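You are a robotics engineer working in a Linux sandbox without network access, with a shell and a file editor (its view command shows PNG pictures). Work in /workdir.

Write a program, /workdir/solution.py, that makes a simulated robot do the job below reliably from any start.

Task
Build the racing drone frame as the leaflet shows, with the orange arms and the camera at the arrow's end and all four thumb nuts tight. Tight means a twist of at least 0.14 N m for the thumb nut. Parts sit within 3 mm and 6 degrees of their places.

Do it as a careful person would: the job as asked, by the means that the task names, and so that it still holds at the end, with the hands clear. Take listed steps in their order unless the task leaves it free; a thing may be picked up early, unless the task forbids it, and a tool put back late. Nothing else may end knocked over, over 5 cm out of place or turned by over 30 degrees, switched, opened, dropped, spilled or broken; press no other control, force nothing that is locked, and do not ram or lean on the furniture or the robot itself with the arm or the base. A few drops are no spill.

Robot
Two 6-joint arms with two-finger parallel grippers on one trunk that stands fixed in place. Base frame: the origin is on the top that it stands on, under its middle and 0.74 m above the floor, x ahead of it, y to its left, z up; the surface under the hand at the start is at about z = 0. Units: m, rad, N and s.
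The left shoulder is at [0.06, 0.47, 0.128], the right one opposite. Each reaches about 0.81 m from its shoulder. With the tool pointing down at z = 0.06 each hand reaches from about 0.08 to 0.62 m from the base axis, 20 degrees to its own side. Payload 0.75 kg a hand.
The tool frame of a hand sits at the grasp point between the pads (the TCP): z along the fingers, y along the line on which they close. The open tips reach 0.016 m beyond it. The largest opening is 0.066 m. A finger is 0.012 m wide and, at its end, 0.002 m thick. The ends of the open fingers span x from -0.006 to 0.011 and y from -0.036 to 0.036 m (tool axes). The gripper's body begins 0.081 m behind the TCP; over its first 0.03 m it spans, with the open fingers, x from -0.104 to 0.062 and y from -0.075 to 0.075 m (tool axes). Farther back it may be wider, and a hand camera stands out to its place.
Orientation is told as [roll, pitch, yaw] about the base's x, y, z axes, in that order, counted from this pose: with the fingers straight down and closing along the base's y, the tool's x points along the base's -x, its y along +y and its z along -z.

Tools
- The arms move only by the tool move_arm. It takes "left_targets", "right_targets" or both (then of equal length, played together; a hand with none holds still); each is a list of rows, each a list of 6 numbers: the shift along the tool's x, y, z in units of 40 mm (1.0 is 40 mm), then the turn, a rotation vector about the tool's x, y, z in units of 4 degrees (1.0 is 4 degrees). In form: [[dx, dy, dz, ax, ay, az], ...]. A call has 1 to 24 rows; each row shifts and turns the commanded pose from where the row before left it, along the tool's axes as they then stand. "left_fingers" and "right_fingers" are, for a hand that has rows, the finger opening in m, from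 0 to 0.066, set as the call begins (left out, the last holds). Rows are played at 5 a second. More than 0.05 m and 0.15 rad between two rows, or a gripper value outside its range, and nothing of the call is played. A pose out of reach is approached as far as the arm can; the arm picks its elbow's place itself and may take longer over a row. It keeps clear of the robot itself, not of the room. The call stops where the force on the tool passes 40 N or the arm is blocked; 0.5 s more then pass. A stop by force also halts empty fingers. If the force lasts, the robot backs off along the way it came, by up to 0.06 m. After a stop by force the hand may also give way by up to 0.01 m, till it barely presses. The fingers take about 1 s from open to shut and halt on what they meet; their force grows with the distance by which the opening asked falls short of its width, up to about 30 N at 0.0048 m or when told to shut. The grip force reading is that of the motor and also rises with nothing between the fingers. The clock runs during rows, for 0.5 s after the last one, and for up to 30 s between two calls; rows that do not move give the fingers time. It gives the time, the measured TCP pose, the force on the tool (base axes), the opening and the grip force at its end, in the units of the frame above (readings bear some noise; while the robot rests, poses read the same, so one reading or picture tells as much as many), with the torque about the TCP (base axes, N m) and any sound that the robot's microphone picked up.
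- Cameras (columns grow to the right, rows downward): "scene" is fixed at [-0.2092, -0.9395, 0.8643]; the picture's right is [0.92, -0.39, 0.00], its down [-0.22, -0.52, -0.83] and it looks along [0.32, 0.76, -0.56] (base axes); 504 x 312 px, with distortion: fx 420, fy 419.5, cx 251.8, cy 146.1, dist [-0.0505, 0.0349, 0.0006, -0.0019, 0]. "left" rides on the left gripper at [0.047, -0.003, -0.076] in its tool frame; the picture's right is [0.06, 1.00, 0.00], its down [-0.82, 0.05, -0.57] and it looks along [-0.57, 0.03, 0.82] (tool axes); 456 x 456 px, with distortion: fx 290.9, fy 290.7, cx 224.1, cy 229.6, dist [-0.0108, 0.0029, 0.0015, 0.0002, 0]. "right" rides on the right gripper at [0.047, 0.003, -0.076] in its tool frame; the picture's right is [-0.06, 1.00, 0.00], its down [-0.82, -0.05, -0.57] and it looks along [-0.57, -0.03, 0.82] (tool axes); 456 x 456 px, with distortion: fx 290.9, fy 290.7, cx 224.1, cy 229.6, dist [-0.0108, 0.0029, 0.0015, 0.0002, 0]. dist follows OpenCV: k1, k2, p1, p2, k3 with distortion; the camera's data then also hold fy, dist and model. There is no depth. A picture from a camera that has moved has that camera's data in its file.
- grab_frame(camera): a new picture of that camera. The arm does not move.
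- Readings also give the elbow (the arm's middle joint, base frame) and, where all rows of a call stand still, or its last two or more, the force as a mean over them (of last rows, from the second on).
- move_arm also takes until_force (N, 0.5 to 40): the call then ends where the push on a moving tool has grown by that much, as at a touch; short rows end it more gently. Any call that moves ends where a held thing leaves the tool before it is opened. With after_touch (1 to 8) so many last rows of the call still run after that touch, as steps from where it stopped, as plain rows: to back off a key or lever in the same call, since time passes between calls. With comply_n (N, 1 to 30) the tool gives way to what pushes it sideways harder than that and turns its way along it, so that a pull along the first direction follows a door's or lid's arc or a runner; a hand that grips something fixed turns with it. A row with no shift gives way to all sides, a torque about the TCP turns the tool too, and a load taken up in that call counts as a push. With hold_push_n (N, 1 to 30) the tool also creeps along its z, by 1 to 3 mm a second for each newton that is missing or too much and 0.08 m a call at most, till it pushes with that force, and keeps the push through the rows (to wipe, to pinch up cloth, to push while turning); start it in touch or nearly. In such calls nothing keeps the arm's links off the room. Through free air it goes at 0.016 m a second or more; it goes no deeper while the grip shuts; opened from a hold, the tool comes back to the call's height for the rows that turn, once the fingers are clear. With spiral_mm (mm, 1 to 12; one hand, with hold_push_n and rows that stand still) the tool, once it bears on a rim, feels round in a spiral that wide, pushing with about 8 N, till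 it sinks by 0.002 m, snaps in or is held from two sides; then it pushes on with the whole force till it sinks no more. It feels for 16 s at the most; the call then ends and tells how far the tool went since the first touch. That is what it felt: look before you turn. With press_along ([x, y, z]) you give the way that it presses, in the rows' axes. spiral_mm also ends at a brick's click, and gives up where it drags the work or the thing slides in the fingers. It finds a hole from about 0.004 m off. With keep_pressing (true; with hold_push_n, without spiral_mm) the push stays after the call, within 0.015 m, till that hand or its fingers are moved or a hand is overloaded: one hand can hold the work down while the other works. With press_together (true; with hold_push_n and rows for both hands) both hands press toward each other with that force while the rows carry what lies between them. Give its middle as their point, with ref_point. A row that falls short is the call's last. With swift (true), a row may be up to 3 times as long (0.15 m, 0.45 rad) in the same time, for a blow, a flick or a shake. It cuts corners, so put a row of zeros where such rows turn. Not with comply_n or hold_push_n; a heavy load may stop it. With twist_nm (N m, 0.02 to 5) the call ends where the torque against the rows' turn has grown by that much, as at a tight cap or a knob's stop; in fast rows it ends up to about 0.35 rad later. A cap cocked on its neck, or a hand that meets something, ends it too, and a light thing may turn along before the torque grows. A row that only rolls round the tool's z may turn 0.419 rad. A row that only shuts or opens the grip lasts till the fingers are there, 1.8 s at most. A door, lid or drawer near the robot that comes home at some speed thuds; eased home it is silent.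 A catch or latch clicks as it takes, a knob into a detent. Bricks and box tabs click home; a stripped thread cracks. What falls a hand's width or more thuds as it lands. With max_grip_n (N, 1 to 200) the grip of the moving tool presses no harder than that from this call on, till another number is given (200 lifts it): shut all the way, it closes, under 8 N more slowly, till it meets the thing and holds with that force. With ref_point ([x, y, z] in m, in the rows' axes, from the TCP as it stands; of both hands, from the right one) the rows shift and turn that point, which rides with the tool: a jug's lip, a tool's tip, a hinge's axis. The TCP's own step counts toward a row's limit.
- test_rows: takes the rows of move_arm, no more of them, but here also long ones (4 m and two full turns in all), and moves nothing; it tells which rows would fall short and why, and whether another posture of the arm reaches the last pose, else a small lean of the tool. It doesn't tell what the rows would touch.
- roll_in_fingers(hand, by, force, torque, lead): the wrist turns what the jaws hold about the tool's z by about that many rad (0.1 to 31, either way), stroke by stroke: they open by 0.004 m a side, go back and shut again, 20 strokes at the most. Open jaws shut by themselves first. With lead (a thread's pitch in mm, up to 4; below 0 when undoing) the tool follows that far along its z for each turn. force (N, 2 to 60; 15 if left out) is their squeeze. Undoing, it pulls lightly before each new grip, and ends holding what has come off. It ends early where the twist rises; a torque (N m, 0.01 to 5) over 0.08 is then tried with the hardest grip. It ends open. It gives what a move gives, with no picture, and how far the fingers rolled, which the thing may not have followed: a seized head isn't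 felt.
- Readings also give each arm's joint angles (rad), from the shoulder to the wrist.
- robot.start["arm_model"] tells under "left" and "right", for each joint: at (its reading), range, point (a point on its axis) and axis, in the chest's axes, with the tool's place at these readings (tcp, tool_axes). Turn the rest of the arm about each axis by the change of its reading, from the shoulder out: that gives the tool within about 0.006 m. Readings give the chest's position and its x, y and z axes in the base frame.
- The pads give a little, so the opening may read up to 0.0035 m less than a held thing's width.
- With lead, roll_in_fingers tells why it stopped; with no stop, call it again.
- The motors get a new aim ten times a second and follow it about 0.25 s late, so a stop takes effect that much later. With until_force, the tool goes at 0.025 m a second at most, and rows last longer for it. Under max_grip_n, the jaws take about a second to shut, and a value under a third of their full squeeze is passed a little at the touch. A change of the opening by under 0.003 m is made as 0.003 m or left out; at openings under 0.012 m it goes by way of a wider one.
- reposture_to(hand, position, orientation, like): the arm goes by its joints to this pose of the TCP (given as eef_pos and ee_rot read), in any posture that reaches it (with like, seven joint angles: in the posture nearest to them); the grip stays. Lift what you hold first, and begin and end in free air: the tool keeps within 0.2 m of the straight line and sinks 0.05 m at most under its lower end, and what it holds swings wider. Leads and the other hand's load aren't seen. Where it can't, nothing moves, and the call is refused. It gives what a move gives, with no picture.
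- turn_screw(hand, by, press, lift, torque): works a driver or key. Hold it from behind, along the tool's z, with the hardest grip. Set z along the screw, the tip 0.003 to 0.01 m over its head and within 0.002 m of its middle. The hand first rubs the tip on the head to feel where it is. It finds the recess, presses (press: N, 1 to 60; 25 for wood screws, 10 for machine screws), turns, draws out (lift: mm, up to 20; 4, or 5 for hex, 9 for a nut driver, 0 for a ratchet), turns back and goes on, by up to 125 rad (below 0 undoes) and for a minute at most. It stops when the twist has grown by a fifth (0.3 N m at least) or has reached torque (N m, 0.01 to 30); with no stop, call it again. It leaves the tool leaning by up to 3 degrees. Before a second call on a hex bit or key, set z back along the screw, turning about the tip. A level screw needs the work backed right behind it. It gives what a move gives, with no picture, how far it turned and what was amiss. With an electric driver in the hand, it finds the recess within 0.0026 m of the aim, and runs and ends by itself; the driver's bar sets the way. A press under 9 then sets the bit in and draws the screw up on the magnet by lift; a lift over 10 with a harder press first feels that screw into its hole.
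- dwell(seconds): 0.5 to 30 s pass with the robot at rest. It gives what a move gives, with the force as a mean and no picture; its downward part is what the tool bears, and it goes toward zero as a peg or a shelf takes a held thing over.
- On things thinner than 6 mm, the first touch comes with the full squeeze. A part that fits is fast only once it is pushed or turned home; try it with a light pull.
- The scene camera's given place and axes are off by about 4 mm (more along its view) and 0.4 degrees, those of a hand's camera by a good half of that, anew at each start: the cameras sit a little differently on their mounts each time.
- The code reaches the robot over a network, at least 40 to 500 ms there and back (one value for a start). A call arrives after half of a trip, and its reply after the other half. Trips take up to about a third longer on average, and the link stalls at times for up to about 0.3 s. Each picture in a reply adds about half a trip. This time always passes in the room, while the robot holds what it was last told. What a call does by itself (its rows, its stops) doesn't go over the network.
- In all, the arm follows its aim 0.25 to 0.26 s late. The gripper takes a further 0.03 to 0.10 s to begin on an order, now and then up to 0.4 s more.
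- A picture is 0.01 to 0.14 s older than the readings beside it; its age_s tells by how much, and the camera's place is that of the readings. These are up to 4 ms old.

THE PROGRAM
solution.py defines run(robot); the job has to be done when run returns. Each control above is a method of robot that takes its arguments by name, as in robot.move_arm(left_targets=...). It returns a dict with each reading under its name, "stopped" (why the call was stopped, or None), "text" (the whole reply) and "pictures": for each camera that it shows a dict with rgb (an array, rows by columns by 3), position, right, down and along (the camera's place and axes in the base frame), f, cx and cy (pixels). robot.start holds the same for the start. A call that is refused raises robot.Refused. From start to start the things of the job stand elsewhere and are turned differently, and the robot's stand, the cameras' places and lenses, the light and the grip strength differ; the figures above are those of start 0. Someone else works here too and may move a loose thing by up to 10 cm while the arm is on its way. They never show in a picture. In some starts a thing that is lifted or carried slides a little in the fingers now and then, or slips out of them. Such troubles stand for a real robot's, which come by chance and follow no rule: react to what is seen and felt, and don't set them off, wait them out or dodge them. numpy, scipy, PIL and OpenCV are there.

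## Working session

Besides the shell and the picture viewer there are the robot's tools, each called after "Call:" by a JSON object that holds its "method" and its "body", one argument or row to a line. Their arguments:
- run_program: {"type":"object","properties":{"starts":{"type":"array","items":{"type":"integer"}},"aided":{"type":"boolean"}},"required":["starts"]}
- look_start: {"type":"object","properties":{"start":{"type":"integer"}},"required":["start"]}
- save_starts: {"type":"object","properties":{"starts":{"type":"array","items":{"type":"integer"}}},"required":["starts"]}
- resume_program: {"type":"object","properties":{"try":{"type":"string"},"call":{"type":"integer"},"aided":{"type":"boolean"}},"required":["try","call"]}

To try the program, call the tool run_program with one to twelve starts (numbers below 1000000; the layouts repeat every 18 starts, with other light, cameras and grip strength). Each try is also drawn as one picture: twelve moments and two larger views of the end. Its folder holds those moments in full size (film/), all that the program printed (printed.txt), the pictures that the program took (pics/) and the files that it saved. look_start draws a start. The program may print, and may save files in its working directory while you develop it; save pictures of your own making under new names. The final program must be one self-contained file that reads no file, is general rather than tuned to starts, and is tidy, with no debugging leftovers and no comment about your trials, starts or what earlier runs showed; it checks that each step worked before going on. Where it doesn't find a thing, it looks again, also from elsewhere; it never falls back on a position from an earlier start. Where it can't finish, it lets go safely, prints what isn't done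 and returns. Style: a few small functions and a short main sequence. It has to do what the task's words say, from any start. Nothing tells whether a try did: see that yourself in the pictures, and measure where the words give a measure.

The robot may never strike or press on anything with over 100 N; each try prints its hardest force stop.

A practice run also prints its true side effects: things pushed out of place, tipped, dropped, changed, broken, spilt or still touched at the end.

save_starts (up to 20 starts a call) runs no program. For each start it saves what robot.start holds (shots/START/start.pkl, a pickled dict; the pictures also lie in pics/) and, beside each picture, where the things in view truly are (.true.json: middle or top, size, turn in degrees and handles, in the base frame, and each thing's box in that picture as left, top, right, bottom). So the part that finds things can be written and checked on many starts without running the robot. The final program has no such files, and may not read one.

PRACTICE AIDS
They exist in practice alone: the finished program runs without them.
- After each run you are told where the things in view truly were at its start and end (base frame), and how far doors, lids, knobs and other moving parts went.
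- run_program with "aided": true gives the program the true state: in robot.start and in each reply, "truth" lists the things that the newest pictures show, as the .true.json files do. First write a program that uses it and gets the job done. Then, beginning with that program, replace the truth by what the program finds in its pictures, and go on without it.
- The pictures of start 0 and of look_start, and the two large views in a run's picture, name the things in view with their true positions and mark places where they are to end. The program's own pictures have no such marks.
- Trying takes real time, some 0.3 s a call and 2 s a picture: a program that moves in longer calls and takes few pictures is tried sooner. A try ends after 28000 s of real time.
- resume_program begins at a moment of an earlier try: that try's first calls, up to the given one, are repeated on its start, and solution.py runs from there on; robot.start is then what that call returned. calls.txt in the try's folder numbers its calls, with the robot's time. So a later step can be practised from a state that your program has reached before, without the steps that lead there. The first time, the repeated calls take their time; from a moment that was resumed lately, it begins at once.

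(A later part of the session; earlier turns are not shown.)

```bash
cd /workdir && ls -la . src dev && wc -l src/*.py && cat src/a_shapes.py src/b_vision.py
```

```text
.:
total 80
drwxr-xr-x  8 agent agent  4096 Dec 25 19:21 .
drwxr-xr-x 22 root  root   4096 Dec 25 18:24 ..
drwxr-xr-x  2 agent agent  4096 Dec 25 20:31 dev
drwxr-xr-x  2 agent agent  4096 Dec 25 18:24 pics
drwxr-xr-x 30 agent agent  4096 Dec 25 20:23 runs
drwxr-xr-x 20 agent agent  4096 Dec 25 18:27 shots
-rw-r--r--  1 agent agent 46704 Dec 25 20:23 solution.py
drwxr-xr-x  2 agent agent  4096 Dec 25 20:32 src
drwxr-xr-x  3 agent agent  4096 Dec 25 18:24 start0

dev:
total 21008
drwxr-xr-x 2 agent agent    4096 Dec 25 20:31 .
drwxr-xr-x 8 agent agent    4096 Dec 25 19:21 ..
-rw-r--r-- 1 agent agent   46826 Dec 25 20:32 _all.py
-rw-r--r-- 1 agent agent    1837 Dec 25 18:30 base.py
-rw-r--r-- 1 agent agent    2017 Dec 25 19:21 eng.py
-rw-r--r-- 1 agent agent    8320 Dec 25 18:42 eng0.py
-rw-r--r-- 1 agent agent     857 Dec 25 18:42 g1.py
-rw-r--r-- 1 agent agent    1321 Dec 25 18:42 g2.py
-rw-r--r-- 1 agent agent     993 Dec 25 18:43 g3.py
-rw-r--r-- 1 agent agent    4260 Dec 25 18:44 g4.py
-rw-r--r-- 1 agent agent    2293 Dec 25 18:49 g5.py
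-rw-r--r-- 1 agent agent    1877 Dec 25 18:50 g6.py
-rw-r--r-- 1 agent agent    2530 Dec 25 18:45 g_deck.pkl
-rw-r--r-- 1 agent agent    3109 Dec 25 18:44 g_orange.pkl
-rw-r--r-- 1 agent agent    2426 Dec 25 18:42 g_plate.pkl
-rw-r--r-- 1 agent agent    1609 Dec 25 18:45 g_top.pkl
-rw-r--r-- 1 agent agent  130176 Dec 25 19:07 jd.npy
-rw-r--r-- 1 agent agent    1420 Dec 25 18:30 kin.py
-rw-r--r-- 1 agent agent   16109 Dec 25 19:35 lay.py
-rw-r--r-- 1 agent agent     755 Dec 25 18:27 layouts.py
-rw-r--r-- 1 agent agent     940 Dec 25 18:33 lg.py
-rw-r--r-- 1 agent agent  257471 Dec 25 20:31 m.png
-rw-r--r-- 1 agent agent 1520066 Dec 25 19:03 m2.png
-rw-r--r-- 1 agent agent 1654870 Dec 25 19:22 m_bot.png
-rw-r--r-- 1 agent agent  787368 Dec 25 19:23 m_cam.png
-rw-r--r-- 1 agent agent 1665284 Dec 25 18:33 m_deck.png
-rw-r--r-- 1 agent agent  688896 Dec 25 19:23 m_ora.png
-rw-r--r-- 1 agent agent 2050317 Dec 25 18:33 m_orange.png
-rw-r--r-- 1 agent agent 1956816 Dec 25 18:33 m_plate.png
-rw-r--r-- 1 agent agent 1581913 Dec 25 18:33 m_small.png
-rw-r--r-- 1 agent agent  126683 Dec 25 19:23 m_spa.png
-rw-r--r-- 1 agent agent  160243 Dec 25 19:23 m_thu.png
-rw-r--r-- 1 agent agent  710574 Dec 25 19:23 m_top.png
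-rw-r--r-- 1 agent agent     537 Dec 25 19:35 mk.py
-rw-r--r-- 1 agent agent     616 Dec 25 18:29 mont.py
-rw-r--r-- 1 agent agent     995 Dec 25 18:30 p1.py
-rw-r--r-- 1 agent agent    1452 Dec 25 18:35 p2.py
-rw-r--r-- 1 agent agent    1395 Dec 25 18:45 p3.py
-rw-r--r-- 1 agent agent    1689 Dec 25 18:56 p4.py
-rw-r--r-- 1 agent agent    1164 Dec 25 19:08 p5.py
-rw-r--r-- 1 agent agent     404 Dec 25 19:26 q1.py
-rw-r--r-- 1 agent agent    1018 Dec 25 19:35 q2.py
-rw-r--r-- 1 agent agent    2452 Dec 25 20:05 q3.py
-rw-r--r-- 1 agent agent    3184 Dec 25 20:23 q4.py
-rw-r--r-- 1 agent agent     865 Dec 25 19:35 rec.py
-rw-r--r-- 1 agent agent 3464365 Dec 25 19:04 rep.pkl
-rw-r--r-- 1 agent agent     146 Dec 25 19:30 s1.py
-rw-r--r-- 1 agent agent     637 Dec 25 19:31 s2.py
-rw-r--r-- 1 agent agent     292 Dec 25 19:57 s3.py
-rw-r--r-- 1 agent agent     274 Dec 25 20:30 s4.py
-rw-r--r-- 1 agent agent 1412332 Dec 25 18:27 scenes0.png
-rw-r--r-- 1 agent agent 1476289 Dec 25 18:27 scenes1.png
-rw-r--r-- 1 agent agent 1544235 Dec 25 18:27 scenes2.png
-rw-r--r-- 1 agent agent    1955 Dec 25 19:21 t1.py
-rw-r--r-- 1 agent agent    1476 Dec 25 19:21 t2.py
-rw-r--r-- 1 agent agent    4505 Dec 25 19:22 t3.py
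-rw-r--r-- 1 agent agent    1212 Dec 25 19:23 t4.py
-rw-r--r-- 1 agent agent    1617 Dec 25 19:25 t5.py
-rw-r--r-- 1 agent agent     452 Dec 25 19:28 t6.py
-rw-r--r-- 1 agent agent    1187 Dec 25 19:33 t7.py
-rw-r--r-- 1 agent agent    1387 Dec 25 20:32 t8.py
-rw-r--r-- 1 agent agent     182 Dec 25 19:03 v1.py
-rw-r--r-- 1 agent agent     559 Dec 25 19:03 v2.py
-rw-r--r-- 1 agent agent    1514 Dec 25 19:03 v3.py
-rw-r--r-- 1 agent agent    1191 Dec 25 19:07 v4.py
-rw-r--r-- 1 agent agent     758 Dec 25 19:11 v5.py
-rw-r--r-- 1 agent agent     988 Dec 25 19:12 v6.py
-rw-r--r-- 1 agent agent    1038 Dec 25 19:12 v7.py
-rw-r--r-- 1 agent agent     244 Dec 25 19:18 v8.py

src:
total 72
drwxr-xr-x 2 agent agent 4096 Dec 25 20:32 .
drwxr-xr-x 8 agent agent 4096 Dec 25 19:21 ..
-rw-r--r-- 1 agent agent 9176 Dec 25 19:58 a_shapes.py
-rw-r--r-- 1 agent agent 7616 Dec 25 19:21 b_vision.py
-rw-r--r-- 1 agent agent 6272 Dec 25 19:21 c_filter.py
-rw-r--r-- 1 agent agent 3626 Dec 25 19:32 d_hand.py
-rw-r--r-- 1 agent agent 2283 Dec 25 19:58 e_steps.py
-rw-r--r-- 1 agent agent 2290 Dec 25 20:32 f_map.py
-rw-r--r-- 1 agent agent 4090 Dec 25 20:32 f_spot.py
-rw-r--r-- 1 agent agent 1937 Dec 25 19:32 g_bench.py
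-rw-r--r-- 1 agent agent 4298 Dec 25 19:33 h_plan.py
-rw-r--r-- 1 agent agent 5238 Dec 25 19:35 i_moves.py
  213 src/a_shapes.py
  142 src/b_vision.py
  142 src/c_filter.py
   79 src/d_hand.py
   44 src/e_steps.py
   52 src/f_map.py
   71 src/f_spot.py
   37 src/g_bench.py
   87 src/h_plan.py
  136 src/i_moves.py
 1003 total
"""Builds the racing drone frame with two arms and their hand cameras.

Each part has a small solid model. The models are fitted to the edges in the pictures, and one
Kalman filter keeps the parts' poses together with the errors of the arms and camera mounts.
Lengths are in mm, angles in rad, poses are 4x4 matrices, twists are (shift, rotation vector).
"""
from collections import namedtuple

import cv2
import numpy as np
from numpy import pi
from numpy.linalg import inv, norm
from scipy.spatial.transform import Rotation


class Trouble(Exception):
    """A step can't be finished."""


# ---------------------------------------------------------------------------------- poses

def pose(x=0, y=0, z=0, rx=0, ry=0, rz=0):
    T = np.eye(4)
    T[:3, :3] = cv2.Rodrigues(np.array([rx, ry, rz], float))[0]
    T[:3, 3] = x, y, z
    return T


def twist(T):
    return np.r_[T[:3, 3], Rotation.from_matrix(T[:3, :3]).as_rotvec()]


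def adjoint(T):
    R = T[:3, :3]
    return np.block([[R, np.cross(T[:3, 3], R, axis=0)], [0 * R, R]])


def apply(T, points):
    return points @ T[:3, :3].T + T[:3, 3]


def nudged(T, step):
    """The pose shifted, and turned about its own origin, along its parent's axes."""
    moved = pose(0, 0, 0, *step[3:]) @ T
    moved[:3, 3] = T[:3, 3] + step[:3]
    return moved


def unit(vectors):
    return vectors / (norm(vectors, axis=-1, keepdims=True) + 1e-9)


DOWN = pose(ry=pi)


# ---------------------------------------------------------------------------------- shapes

COLOURS = {  # rough looks of faces that point up and sideways
    'ground': ((95, 140, 195), (95, 140, 195)), 'dark': ((52, 52, 58), (35, 35, 42)),
    'orange': ((215, 115, 50), (125, 60, 30)), 'white': ((205, 210, 220), (125, 130, 145)),
    'green': ((50, 130, 80), (30, 60, 45)), 'red': ((200, 50, 55), (120, 30, 38)),
    'purple': ((130, 60, 190), (50, 35, 140)), 'brass': ((200, 160, 60), (95, 92, 50)),
    'steel': ((190, 190, 195), (160, 160, 168)), 'mirror': ((60, 68, 85), (55, 65, 85))}

Solid = namedtuple('Solid', 'colour low high holes')


def solid(colour, outline, z0, z1, top=None, holes=()):
    """A convex frustum between two anticlockwise outlines, with upright holes (x, y, radius)."""
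    level = np.ones(len(outline))
    return Solid(colour, np.c_[outline, z0 * level], np.c_[outline if top is None else top, z1 * level],
                 np.reshape(holes, (-1, 3)))


def disc(radius, x=0, y=0, sides=24):
    angles = (np.arange(sides) + 0.5) * 2 * pi / sides
    return (x, y) + radius * (1 + (pi / sides) ** 2 / 3) * np.c_[np.cos(angles), np.sin(angles)]


def box(x0, x1, y0, y1, radius=0):
    corners = np.array([(x1, y1), (x0, y1), (x0, y0), (x1, y0)], float)
    if not radius:
        return corners
    arcs = disc(radius, sides=16)
    return np.repeat(corners, 4, axis=0) - np.sign(arcs) * np.abs(arcs).max() + arcs


def strip(*stations):
    """An outline that is symmetric about x, from (x, half width) pairs."""
    return np.array([(x, -w) for x, w in stations] + [(x, w) for x, w in stations[::-1]], float)


def placed(solids, T):
    """The solids shifted and turned about z."""
    return [Solid(s.colour, apply(T, s.low), apply(T, s.high),
                  np.c_[apply(T, s.holes * (1, 1, 0))[:, :2], s.holes[:, 2]]) for s in solids]


def wall_normals(s):
    along = np.roll(s.low + s.high, -1, axis=0) - s.low - s.high
    return unit(np.cross(along, s.high - s.low))


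def edge_samples(s):
    """Rows of point, direction, the normals of both faces, spacing and whether it is a top rim."""
    walls, up = wall_normals(s), np.array([0, 0, 1.])
    edges = []
    for i, wall in enumerate(walls):
        j = (i + 1) % len(walls)
        edges += [(s.high[i], s.high[j], wall, up, 1), (s.low[i], s.low[j], wall, -up, 0),
                  (s.low[j], s.high[j], wall, walls[j], 0)]
    for x, y, radius in s.holes:
        ring = solid('', disc(radius, x, y, 16), s.low[0, 2], s.high[0, 2])
        for i, wall in enumerate(np.roll(wall_normals(ring), 1, axis=0)):
            edges += [(ring.high[i - 1], ring.high[i], -wall, up, 1), (ring.low[i - 1], ring.low[i], -wall, -up, 0)]
    rows = []
    for a, b, face, other_face, rim in edges:
        count = int(norm(b - a) / max(2, norm(b - a) / 60)) + 1
        shared = np.r_[unit(b - a), face, other_face, norm(b - a) / count, rim]
        rows.append(np.c_[np.linspace(a, b, 2 * count + 1)[1::2], np.tile(shared, (count, 1))])
    return np.vstack(rows)


class Shape:
    """A rigid set of solids. Only edges within `trusted` of the origin are used for fitting."""

    def __init__(self, solids, trusted=np.inf):
        self.solids = solids
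        self.corners = np.vstack([np.r_[s.low, s.high] for s in solids])
        edges = np.vstack([edge_samples(s) for s in solids])
        self.edges = edges[norm(edges[:, :2], axis=1) < trusted]
        self.planes, self.balls = [], []
        for s in solids:
            normals = np.r_[wall_normals(s), [(0, 0, -1), (0, 0, 1)]]
            self.planes.append((normals, (normals * np.r_[s.low, s.low[:1], s.high[:1]]).sum(1)))
            corners = np.r_[s.low, s.high]
            self.balls.append(np.r_[corners.mean(0), norm(corners - corners.mean(0), axis=1).max()])
        self.balls = np.array(self.balls)

    def cast(self, eye, rays):
        """For unit rays from the eye: the distance, solid and face normal of the first hit."""
        depth, index, normal = np.full(len(rays), np.inf), np.full(len(rays), -1), np.zeros((len(rays), 3))
        to_ball = self.balls[:, :3] - eye
        near = (to_ball ** 2).sum(1) - (rays @ to_ball.T) ** 2 < self.balls[:, 3] ** 2
        for k in np.flatnonzero(near.any(0)):
            i = np.flatnonzero(near[:, k])
            normals, offsets = self.planes[k]
            slope = rays[i] @ normals.T + 1e-12
            crossing = (offsets - normals @ eye) / slope
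            entries = np.where(slope < 0, crossing, -np.inf)
            enter, leave = entries.max(1), np.where(slope > 0, crossing, np.inf).min(1)
            face = normals[entries.argmax(1)]
            hit = (0 < enter) & (enter < leave) & (enter < depth[i])
            for x, y, radius in self.solids[k].holes:
                first, last = (norm((eye + t[:, None] * rays[i])[:, :2] - (x, y), axis=1) < radius
                               for t in (enter, leave))
                hit &= ~(first & last)
                face[first] = 0
            depth[i[hit]], index[i[hit]], normal[i[hit]] = enter[hit], k, face[hit]
        return depth, index, normal


CORNERS = np.array([(1, 1), (1, -1), (-1, -1), (-1, 1)])
BOLTS = 32 * CORNERS
BOLT_TIP = 50
SQUARE = box(-42.05, 42.05, -42.05, 42.05, 7.5)
PLATE = solid('dark', SQUARE, 1, 3, holes=np.c_[BOLTS, [2.8] * 4])


def bottom_plate():
    """The arrow points along x."""
    solids = [solid('dark', SQUARE, 1.1, 4), solid('dark', box(30, 74.1, -13.1, 13.1, 5), 1.1, 4),
              solid('orange', strip((54, 3.1), (62, 3.1)), 4, 4.2), solid('orange', strip((62, 8.3), (72.2, 0.1)), 4, 4.2)]
    for bolt in BOLTS:
        shank = disc(2.45, *bolt, 12)
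        solids += [solid('mirror', shank, 4, 40.3), solid('steel', shank, 40.3, 45.5),
                   solid('steel', shank, 45.5, 48.8, disc(1.2, *bolt, 12))]
    return solids


def motor_arm(colour):
    """The origin is under the bolt hole, x runs to the motor."""
    motor = disc(13.5, 79.2)
    return [solid(colour, strip((-26.1, 6.3), (-24.4, 8), (12.4, 8), (21.7, 6.6)), 1, 9, holes=[(0, 0, 2.75), (-18.1, 0, 2.4)]),
            solid(colour, strip((21.7, 6.6), (57.8, 6.6)), 1, 9),
            solid(colour, strip((57.8, 6.6), (68.3, 15), (88, 15), (95.9, 6.2)), 1, 9),
            solid('white', strip((15.4, 3.7), (21.9, 3.7)), 9, 11.4), solid('dark', strip((21.9, 3), (66, 3)), 9, 9.6),
            solid('dark', strip((40.8, 6.9), (44.1, 6.9)), 1, 10), solid('dark', motor, 9, 25.5),
            solid('steel', motor, 25.5, 26.5), solid('steel', disc(2.3, 79.2, 0, 8), 26.5, 41)]


def camera_deck():
    """The camera looks along x."""
    boards = box(-15.05, 15.05, -15.05, 15.05)
    return [PLATE, solid('dark', boards, 3, 18.7), solid('green', boards, 18.7, 20.2),
            solid('red', box(34.2, 52.1, -9.3, 9.3, 2), 4.5, 21.4), solid('dark', box(52.1, 60.3, -5.1, 5.1), 9.7, 17.6)]


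def finger(opening, side):
    """One finger in the tool frame."""
    sections = [box(-30.6, 23, 7.9, 36), box(-2.2, 7.5, -0.1, 2)]
    root, tip = ((outline + (0, opening / 2))[::side] * (1, side) for outline in sections)
    return solid('dark', root, -62, 15.9, tip)


SHAPES = {
    'bottom plate': Shape(bottom_plate()), 'orange arm': Shape(motor_arm('orange')),
    'white arm': Shape(motor_arm('white')), 'camera deck': Shape(camera_deck()),
    'top plate': Shape([PLATE, solid('white', disc(11), 3, 15.5)]),
    'spacer': Shape([solid('purple', disc(6), 0.6, 23.4, holes=[(0, 0, 2.7)])]),
    'thumb nut': Shape([solid('dark', disc(7.4), 0, 3, holes=[(0, 0, 2.3)]),
                        solid('brass', disc(9.7), 3, 13, holes=[(0, 0, 2.3)])]),
    'leaflet': Shape([solid('white', box(-96, 96, -210, 210), 0, 265, box(50, 56, -210, 210))])}


# ---------------------------------------------------------------------------------- pictures

class View:
    """An undistorted picture, and the pixels in it that the fingers leave free."""

    def __init__(self, picture, fingers):
        self.focal = np.array([picture['f'], picture['fy']])
        self.centre = np.array([picture['cx'], picture['cy']])
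        K = np.r_[np.c_[np.diag(self.focal), self.centre], [(0, 0, 1)]]
        size = picture['rgb'].shape[1::-1]
        maps = cv2.initUndistortRectifyMap(K, np.array(picture['dist'], float), None, K, size, cv2.CV_32F)
        rgb = cv2.remap(picture['rgb'].astype(np.float32), *maps, cv2.INTER_CUBIC, borderMode=cv2.BORDER_REPLICATE)
        self.rgb = cv2.GaussianBlur(rgb, (0, 0), 0.7)
        self.free = np.pad(np.ones(np.subtract(size[::-1], 8), np.uint8), 4)
        for corners in fingers:
            hull = cv2.convexHull(self.pixels(corners).round().astype(np.int32))
            cv2.fillConvexPoly(self.free, hull, 0)
            cv2.polylines(self.free, [hull], True, 0, 7)

    def pixels(self, points):
        return points[..., :2] / np.maximum(points[..., 2:], 1) * self.focal + self.centre

    def rays(self, pixels):
        return unit(np.c_[(pixels - self.centre) / self.focal, np.ones(len(pixels))])

    def shows(self, pixels):
        return sample(self.free, pixels[None], cv2.INTER_NEAREST)[0] > 0

    def jacobian(self, Z, points, direction):
        """How far the points of a part at pose Z move along an image direction, per twist of the part."""
        seen = apply(Z, points)
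        across = direction * self.focal / seen[:, 2:]
        pull = np.c_[across, -(across * seen[:, :2]).sum(1) / seen[:, 2]] @ Z[:3, :3]
        return np.c_[pull, np.cross(points, pull)]


def sample(image, pixels, mode=cv2.INTER_LINEAR):
    return cv2.remap(image, pixels.astype(np.float32), None, mode)


def render(scene, rays, up):
    """Distance and expected colour along camera rays; the scene lists (shape, pose in the camera)."""
    depth, colour = np.full(len(rays), np.inf), np.tile(np.array(COLOURS['ground'][0], float), (len(rays), 1))
    for shape, Z in scene:
        found, index, normal = shape.cast(inv(Z)[:3, 3], rays @ Z[:3, :3])
        hit = found < depth
        top, side = np.array([COLOURS[s.colour] for s in shape.solids], float)[index[hit]].transpose(1, 0, 2)
        shade = side + (top - side) * np.clip(normal[hit] @ (up @ Z[:3, :3]), 0, 1)[:, None]
        colour[hit] = shade * np.where(normal[hit].any(1), 1, 0.4)[:, None]
        depth[hit] = found[hit]
    return depth, colour


Outline = namedtuple('Outline', 'points normals contrast weights')


def outline(view, shape, Z, others, up):
    """The edge points of a part that should show, with their image normals and colour steps."""
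    edges = shape.edges
    to_eye = inv(Z)[:3, 3] - edges[:, :3]
    front, other_front = ((to_eye * edges[:, k:k + 3]).sum(1) > 0 for k in (6, 9))
    edges = edges[(front != other_front) | (front & (edges[:, 13] > 0))]
    edges = edges[view.shows(view.pixels(apply(Z, edges[:, :3])))]
    seen = apply(Z, edges[:, :3])
    pixels = view.pixels(seen)
    along = view.pixels(apply(Z, edges[:, :3] + edges[:, 3:6] * edges[:, 12:13])) - pixels
    normals = unit(along)[:, ::-1] * (1, -1)
    depth, colour = render([(shape, Z)] + others, view.rays(np.r_[pixels + normals, pixels - normals]), up)
    contrast = np.subtract(*np.split(colour, 2))
    shown = (np.abs(depth.reshape(2, -1) - norm(seen, axis=1)) < 4).any(0) & (norm(contrast, axis=1) > 55)
    weights = np.minimum(norm(along, axis=1) / 5, 1)
    return Outline(edges[shown, :3], normals[shown], contrast[shown], weights[shown])


def edge_score(view, edges, pixels, reach):
    """For several sets of pixels: how much of the outline has its colour step there."""
    step = sample(view.rgb, pixels + reach * edges.normals) - sample(view.rgb, pixels - reach * edges.normals)
    match = np.einsum('snc,nc->sn', step, edges.contrast / (edges.contrast ** 2).sum(1, keepdims=True))
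    return (np.clip(match, -0.2, 0.7) * sample(view.free, pixels, cv2.INTER_NEAREST)) @ edges.weights / edges.weights.sum()


def search(view, edges, Z, spread):
    """The pose near Z, within the covariance `spread`, at which the outline fits best."""
    edges = Outline(*(column[::len(edges.points) // 120 + 1] for column in edges))
    pixels = view.pixels(apply(Z, edges.points))
    motion = np.stack([view.jacobian(Z, edges.points, axis) for axis in np.eye(2)], axis=1)
    root = np.linalg.cholesky(spread + 1e-10 * np.eye(6))
    blur = np.sqrt(((motion @ root) ** 2).sum(2).mean())
    random, best, scale = np.random.default_rng(0), np.zeros((1, 6)), 1.3
    while blur * scale > 1.5:
        guesses = best[random.integers(len(best), size=1500)] + scale * random.normal(size=(1500, 6))
        scores = edge_score(view, edges, pixels + np.tensordot(guesses @ root.T, motion, (1, 2)),
                            np.clip(blur * scale / 3, 1.5, 5))
        best = guesses[np.argsort(0.002 * (guesses ** 2).sum(1) - scores)[:12]]
        scale *= 0.4
    return Z @ pose(*root @ best[0])


def edge_offsets(view, edges, Z, reach):
    """How far along its normal each edge lies from the model's, and how clearly it shows (0 to 1)."""
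    steps = np.arange(-reach - 1, reach + 1.01, 0.25)
    lines = view.pixels(apply(Z, edges.points))[:, None] + steps[:, None] * edges.normals[:, None]
    profile = np.einsum('nsc,nc->ns', sample(view.rgb, lines, cv2.INTER_CUBIC), unit(edges.contrast))
    rise = profile[:, 6:] - profile[:, :-6]
    before, middle, after, steps = rise[:, :-2], rise[:, 1:-1], rise[:, 2:], steps[4:-4]
    peaks = np.where((middle >= before) & (middle > after), middle * np.exp(-(steps / reach) ** 2), 0)
    best = np.arange(len(peaks)), peaks.argmax(1)
    bend = np.minimum((before - 2 * middle + after)[best], -1e-6)
    clear = np.clip(peaks[best] / (3 + 0.05 * norm(edges.contrast, axis=1)) - 0.4, 0, 1)
    return steps[best[1]] + np.clip(0.125 * (before - after)[best] / bend, -0.2, 0.2), clear


Fit = namedtuple('Fit', 'pose information pull match')


def fit(view, shape, Z, spread, others, up):
    """Fits a part near the pose Z. Gives None where too little of it is in sight."""
    edges = outline(view, shape, Z, others, up)
    if edges.weights.sum() < 6:
        return None
    start, Z = Z, search(view, edges, Z, spread)
    prior = np.diag(np.r_[np.zeros(6), 16])  # the seventh unknown is how far bright areas bleed into dark ones
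    prior[:6, :6] = inv(4 * spread + np.diag([0.1] * 3 + [1e-5] * 3))
    for stage, reach in enumerate((4, 3, 2.5, 2, 2)):
        if stage in (0, 2):
            edges = outline(view, shape, Z, others, up)
            if edges.weights.sum() < 6:
                return None
        offsets, clear = edge_offsets(view, edges, Z, reach)
        J = np.c_[view.jacobian(Z, edges.points, edges.normals), np.sign(edges.contrast.sum(1))]
        step = np.zeros(7)
        for scale in (reach / 2, reach / 3, reach / 4):
            weights = 4 * edges.weights * clear / (1 + ((offsets - J @ step) / scale) ** 2)
            A, b = J.T @ (J * weights[:, None]), J.T @ (weights * offsets)
            step = np.linalg.solve(A + prior, b - prior @ np.r_[twist(inv(start) @ Z), 0])
        b = b + A[:, :6] @ twist(inv(start) @ Z)
        Z = Z @ pose(*step[:6])
    match = edges.weights @ (clear * (np.abs(offsets - J @ step) < 1.1)) / edges.weights.sum()
    bleed = A[:6, 6] / (A[6, 6] + prior[6, 6])
    return Fit(Z, A[:6, :6] - np.outer(bleed, A[6, :6]), b[:6] - bleed * b[6], match)
```

```bash
cd /workdir && cat src/c_filter.py src/d_hand.py src/e_steps.py
```

```text
# ---------------------------------------------------------------------------------- belief

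class Belief:
    """A Kalman filter over the errors of its members. Each member has `at` and `correct`."""

    def __init__(self):
        self.covariance, self.members = np.zeros((0, 0)), []

    def add(self, member, sigmas):
        member.at = slice(len(self.covariance), len(self.covariance) + len(sigmas))
        self.covariance = np.pad(self.covariance, (0, len(sigmas)))
        self.members.append(member)
        self.loosen(member, sigmas)

    def loosen(self, member, sigmas, keep=1.0):
        """Keeps a share of the member's present error and adds a new one."""
        self.covariance[member.at] *= np.reshape(keep, (-1, 1))
        self.covariance[:, member.at] *= keep
        self.covariance[member.at, member.at] += np.diag(np.square(sigmas))

    def rows(self, member, block):
        rows = np.zeros((6, len(self.covariance)))
        rows[:, member.at] = block
        return rows

    def spread(self, rows):
        return rows @ self.covariance @ rows.T

    def update(self, rows, information, pull):
        """Takes in a measurement of the twist `rows @ error`, given in information form."""
        gain = self.covariance @ rows.T @ inv(np.eye(6) + information @ self.spread(rows))
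        self.covariance -= gain @ information @ rows @ self.covariance
        self.covariance = (self.covariance + self.covariance.T) / 2
        for member in self.members:
            member.correct(gain[member.at] @ pull)


ON_TABLE = np.array([8, 8, 0.2, 0.002, 0.002, 0.1])


class Part:
    """A thing on the table or in a hand. `local` is its pose there."""

    def __init__(self, belief, kind, where):
        self.belief, self.kind, self.shape = belief, kind, SHAPES[kind]
        self.local, self.hand = where, None
        belief.add(self, ON_TABLE)

    def correct(self, step):
        self.local = nudged(self.local, step)

    def pose(self):
        return self.hand.tool() @ self.local if self.hand else self.local

    def rows(self):
        """How the filter's errors move the part, as a twist in the base frame."""
        parent = self.hand.tool() if self.hand else np.eye(4)
        own = self.belief.rows(self, adjoint(parent @ pose(*self.local[:3, 3])))
        return own + self.hand.rows() if self.hand else own


# ---------------------------------------------------------------------------------- arms

UPPER_ARM, ELBOW_BEND, FOREARM, WRIST_TO_TCP = 305.85, 0.196, 300, 200
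JOINT_AXES = 2, 1, 1, 2, 1, 2
LINKS = [np.eye(4), pose(ry=ELBOW_BEND) @ pose(z=UPPER_ARM) @ pose(ry=-ELBOW_BEND), pose(z=FOREARM),
         np.eye(4), np.eye(4), pose(z=WRIST_TO_TCP)]


def forward(shoulder, joints):
    """The tool's pose, and the twist in the base frame that each joint gives it."""
    T, screws = pose(*shoulder), []
    for angle, axis, link in zip(joints, JOINT_AXES, LINKS):
        screws.append(np.r_[np.cross(T[:3, 3], T[:3, axis]), T[:3, axis]])
        T = T @ pose(0, 0, 0, *angle * np.eye(3)[axis]) @ link
    return T, np.transpose(screws)


def inverse(shoulder, T):
    """The joints for a tool pose, elbow up. Out of reach, the arm points at it stretched."""
    x, y, z = T[:3, 3] - WRIST_TO_TCP * T[:3, 2] - shoulder
    span = (x * x + y * y + z * z - UPPER_ARM ** 2 - FOREARM ** 2) / (2 * UPPER_ARM * FOREARM)
    bend = np.arccos(np.clip(span, -1, 1))
    waist = np.arctan2(y, x)
    lean = np.arctan2(np.hypot(x, y), z) - np.arctan2(FOREARM * np.sin(bend), UPPER_ARM + FOREARM * np.cos(bend))
    W = (pose(rz=waist) @ pose(ry=lean + bend))[:3, :3].T @ T[:3, :3]
    return np.array([waist, lean - ELBOW_BEND, bend + ELBOW_BEND,
                     np.arctan2(W[1, 2], W[0, 2]), np.arccos(W[2, 2]), np.arctan2(W[2, 1], -W[2, 0])])


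JOINT_ERROR = np.array([0.015, 0.015, 0.02, 0.04, 0.04, 0.04])
JOINT_DRIFT = np.array([0.003, 0.004, 0.006, 0.008, 0.01, 0.006])
MOUNT_ERROR = np.array([2, 2, 3, 0.005, 0.005, 0.005])


class Arm:
    """What is believed of an arm: a fixed and a drifting offset of its joints, and its camera's mount."""

    def __init__(self, belief, side, start):
        self.belief, self.side = belief, side
        model = start['arm_model'][side]
        self.shoulder = 1000 * np.add(model['point'][1], start['chest position'])
        self.limits = np.delete(model['range'], 2, axis=0)
        self.offset, self.drift = np.zeros(6), np.zeros(6)
        self.joints = inverse(self.shoulder, self.read_pose(start))
        picture = start['pictures'][side]
        camera = pose(*1000 * np.array(picture['position']))
        camera[:3, :3] = Rotation.from_matrix(np.c_[picture['right'], picture['down'], picture['along']]).as_matrix()
        self.mount = inv(self.read_pose(start)) @ camera
        belief.add(self, np.r_[JOINT_ERROR, JOINT_DRIFT, MOUNT_ERROR])
        self.take(start)

    def read_pose(self, reply):
        turn = Rotation.from_euler('xyz', reply[self.side + '_ee_rot']).as_rotvec()
        return pose(*1000 * np.array(reply[self.side + '_eef_pos']), *turn) @ DOWN

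    def take(self, reply):
        """Takes in the readings after a move; the farther it went, the less the old drift holds."""
        joints = inverse(self.shoulder, self.read_pose(reply))
        keep = np.exp(-norm((joints - self.joints) * (1, 1, 1, 1, 1, 0.1)) ** 1.5 - 0.001)
        self.belief.loosen(self, np.r_[np.zeros(6), JOINT_DRIFT * np.sqrt(1 - keep ** 2), np.zeros(6)],
                           np.repeat([1, keep, 1], 6))
        self.drift *= keep
        self.joints, self.opening = joints, 1000 * reply[self.side + '_grip_width']

    def correct(self, step):
        self.offset += step[:6]
        self.drift += step[6:12]
        self.mount = nudged(self.mount, step[12:])

    def tool(self):
        return forward(self.shoulder, self.joints + self.offset + self.drift)[0]

    def camera(self):
        return self.tool() @ self.mount

    def rows(self, of_camera=False):
        """How the filter's errors move the tool or its camera, as a twist in the base frame."""
        tool, screws = forward(self.shoulder, self.joints + self.offset + self.drift)
        return self.belief.rows(self, np.c_[screws, screws, of_camera * adjoint(tool @ pose(*self.mount[:3, 3]))])


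DEAD_BAND = np.array([0.003, 0.017, 0.008, 0.003, 0.004, 0.004])
OPEN = 66


def leg(shoulder, start, goal):
    """Tool poses along a straight line, with the wrist rolling evenly between its end stops."""
    first, last = inverse(shoulder, start), inverse(shoulder, goal)
    count = int(norm(goal[:3, 3] - start[:3, 3]) / 45) + 1
    while True:
        poses = [start]
        for share in np.arange(1, count + 1) / count:
            joints = first + share * (last - first)
            T = forward(shoulder, joints)[0]
            T[:3, 3] = start[:3, 3] + share * (goal[:3, 3] - start[:3, 3])
            poses.append(T @ pose(rz=joints[5] - inverse(shoulder, T)[5]))
        turn = max(norm(twist(inv(a) @ b)[3:]) for a, b in zip(poses, poses[1:]))
        if turn < 0.145:
            return poses[1:]
        count = int(count * turn / 0.14) + 1


class Hand(Arm):
    """Moves an arm to true poses, making up for its joints' offsets, sag and friction."""

    def __init__(self, robot, belief, side):
        super().__init__(belief, side, robot.start)
        self.robot = robot
        self.aim, self.lag = self.read_pose(robot.start), np.zeros(6)

    def joints_for(self, tool):
        return inverse(self.shoulder, tool) - self.offset - self.drift

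    def slack(self, tool):
        """How far, in rad, a pose keeps the joints from their ends and the elbow from stretching."""
        joints = self.joints_for(tool)
        return min((joints - self.limits[:, 0]).min(), (self.limits[:, 1] - joints).min(), joints[2] - 0.45)

    def forearm(self, tool):
        """Where the elbow and the wrist are at a tool pose."""
        waist, lean = self.joints_for(tool)[:2]
        elbow = pose(*self.shoulder, rz=waist) @ pose(ry=lean) @ LINKS[1]
        return elbow[:3, 3], tool[:3, 3] - WRIST_TO_TCP * tool[:3, 2]

    def play(self, poses, opening=None, **options):
        """Sends the aim through these poses. Tells whether it got to the end."""
        rows = [(twist(inv(a) @ b) / np.repeat([40, np.radians(4)], 3)).tolist() for a, b in zip([self.aim] + poses, poses)]
        if opening is not None:
            options[self.side + '_fingers'] = min(opening, OPEN) / 1000
        for first in range(0, len(rows), 24):
            reply = self.robot.move_arm(**{self.side + '_targets': rows[first:first + 24]}, **options)
            self.take(reply)
            if reply['stopped']:
                self.aim = self.read_pose(reply)
                return False
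        self.aim = poses[-1]
        return True

    def go(self, *tools, opening=None, learn=0.6, **options):
        """Moves along straight legs. The share `learn` of the last miss is taken for lag."""
        poses, before = [self.aim], self.joints
        for tool in tools:
            joints = self.joints_for(tool)
            command = joints + self.lag + DEAD_BAND * np.tanh((joints - before) / 0.002)
            command = np.clip(command, *(self.limits + (0.01, -0.01)).T)
            poses += leg(self.shoulder, poses[-1], forward(self.shoulder, command)[0])
            before = joints
        arrived = self.play(poses[1:], opening, **options)
        self.lag += arrived * learn * np.clip(joints - self.joints, -0.03, 0.03)
        return arrived

    def grip(self, opening, **options):
        self.play([self.aim], opening, **options)

    def view(self, picture=None):
        picture = picture or self.robot.grab_frame(camera=self.side)['pictures'][self.side]
        fingers = [finger(self.opening, side) for side in (1, -1)]
        return View(picture, [apply(inv(self.mount), np.r_[f.low, f.high]) for f in fingers])


# ---------------------------------------------------------------------------------- the job

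def leaflet_steps():
    """Each part's kind and its seat on the bottom plate, in the leaflet's order."""
    def on_bolts(z):
        return [pose(x, y, z, rz=np.arctan2(y, x)) for x, y in BOLTS]
    return [*zip(['orange arm'] * 2 + ['white arm'] * 2, on_bolts(4)), ('camera deck', pose(z=13)),
            *(('spacer', seat) for seat in on_bolts(16)), ('top plate', pose(z=40)),
            *(('thumb nut', seat) for seat in on_bolts(43))]


def turns(count):
    return [pose(rz=2 * pi * k / count) for k in range(count)]


def grasp(x, y, tips, yaw=0, lean=0):
    """A tool pose on a part, with the fingertips at the given height."""
    return pose(x, y, tips + 3, rz=yaw) @ pose(ry=lean) @ pose(z=13) @ DOWN


STEPS = leaflet_steps()
FINISHED = Shape(bottom_plate() + [s for kind, seat in STEPS for s in placed(SHAPES[kind].solids, seat)])

# Per kind: the width between the pads, the grasps to mount it with, and further ones to shift it with.
Handling = namedtuple('Handling', 'width grasps other_grasps')
ARM_HANDLING = Handling(13.2, [grasp(29, 0, 1.5)], [grasp(32, 0, 1.5, pi)])
HANDLING = {
    'bottom plate': Handling(5, [grasp(x, y, 20, np.arctan2(y, x) + k * pi / 2) for x, y in BOLTS for k in (1, -1)], []),
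    'orange arm': ARM_HANDLING, 'white arm': ARM_HANDLING,
    'camera deck': Handling(30, [grasp(0, 0, 7, yaw) for yaw in (0, pi)], [grasp(0, 0, 9, k * pi / 2, lean) for k in (0, 2) for lean in (-0.2, 0.2)]),
    'top plate': Handling(22, [grasp(0, 0, 5.5)], [grasp(0, 0, 6, 0, lean) for lean in (-0.2, 0.2)]),
    'spacer': Handling(12, [grasp(0, 0, 11)], [grasp(0, 0, 10, 0, lean) for lean in (-0.35, 0.35, 0.87)]),
    'thumb nut': Handling(19.4, [grasp(0, 0, 4.5)], [grasp(0, 0, 4.5, 0, lean) for lean in (-0.35, 0.35, 0.87)])}

# The poses that leave a part looking the same.
ALIASES = {kind: turns(1) for kind in HANDLING}
ALIASES.update({'top plate': turns(4), 'thumb nut': turns(16),
                'spacer': turns(16) + [pose(z=24, rx=pi) @ turn for turn in turns(16)]})

# How a part lies on the table when it is the right way up.
UPRIGHT = {kind: np.eye(4) for kind in HANDLING}
UPRIGHT['orange arm'] = UPRIGHT['white arm'] = pose(z=1, ry=-0.038)
```

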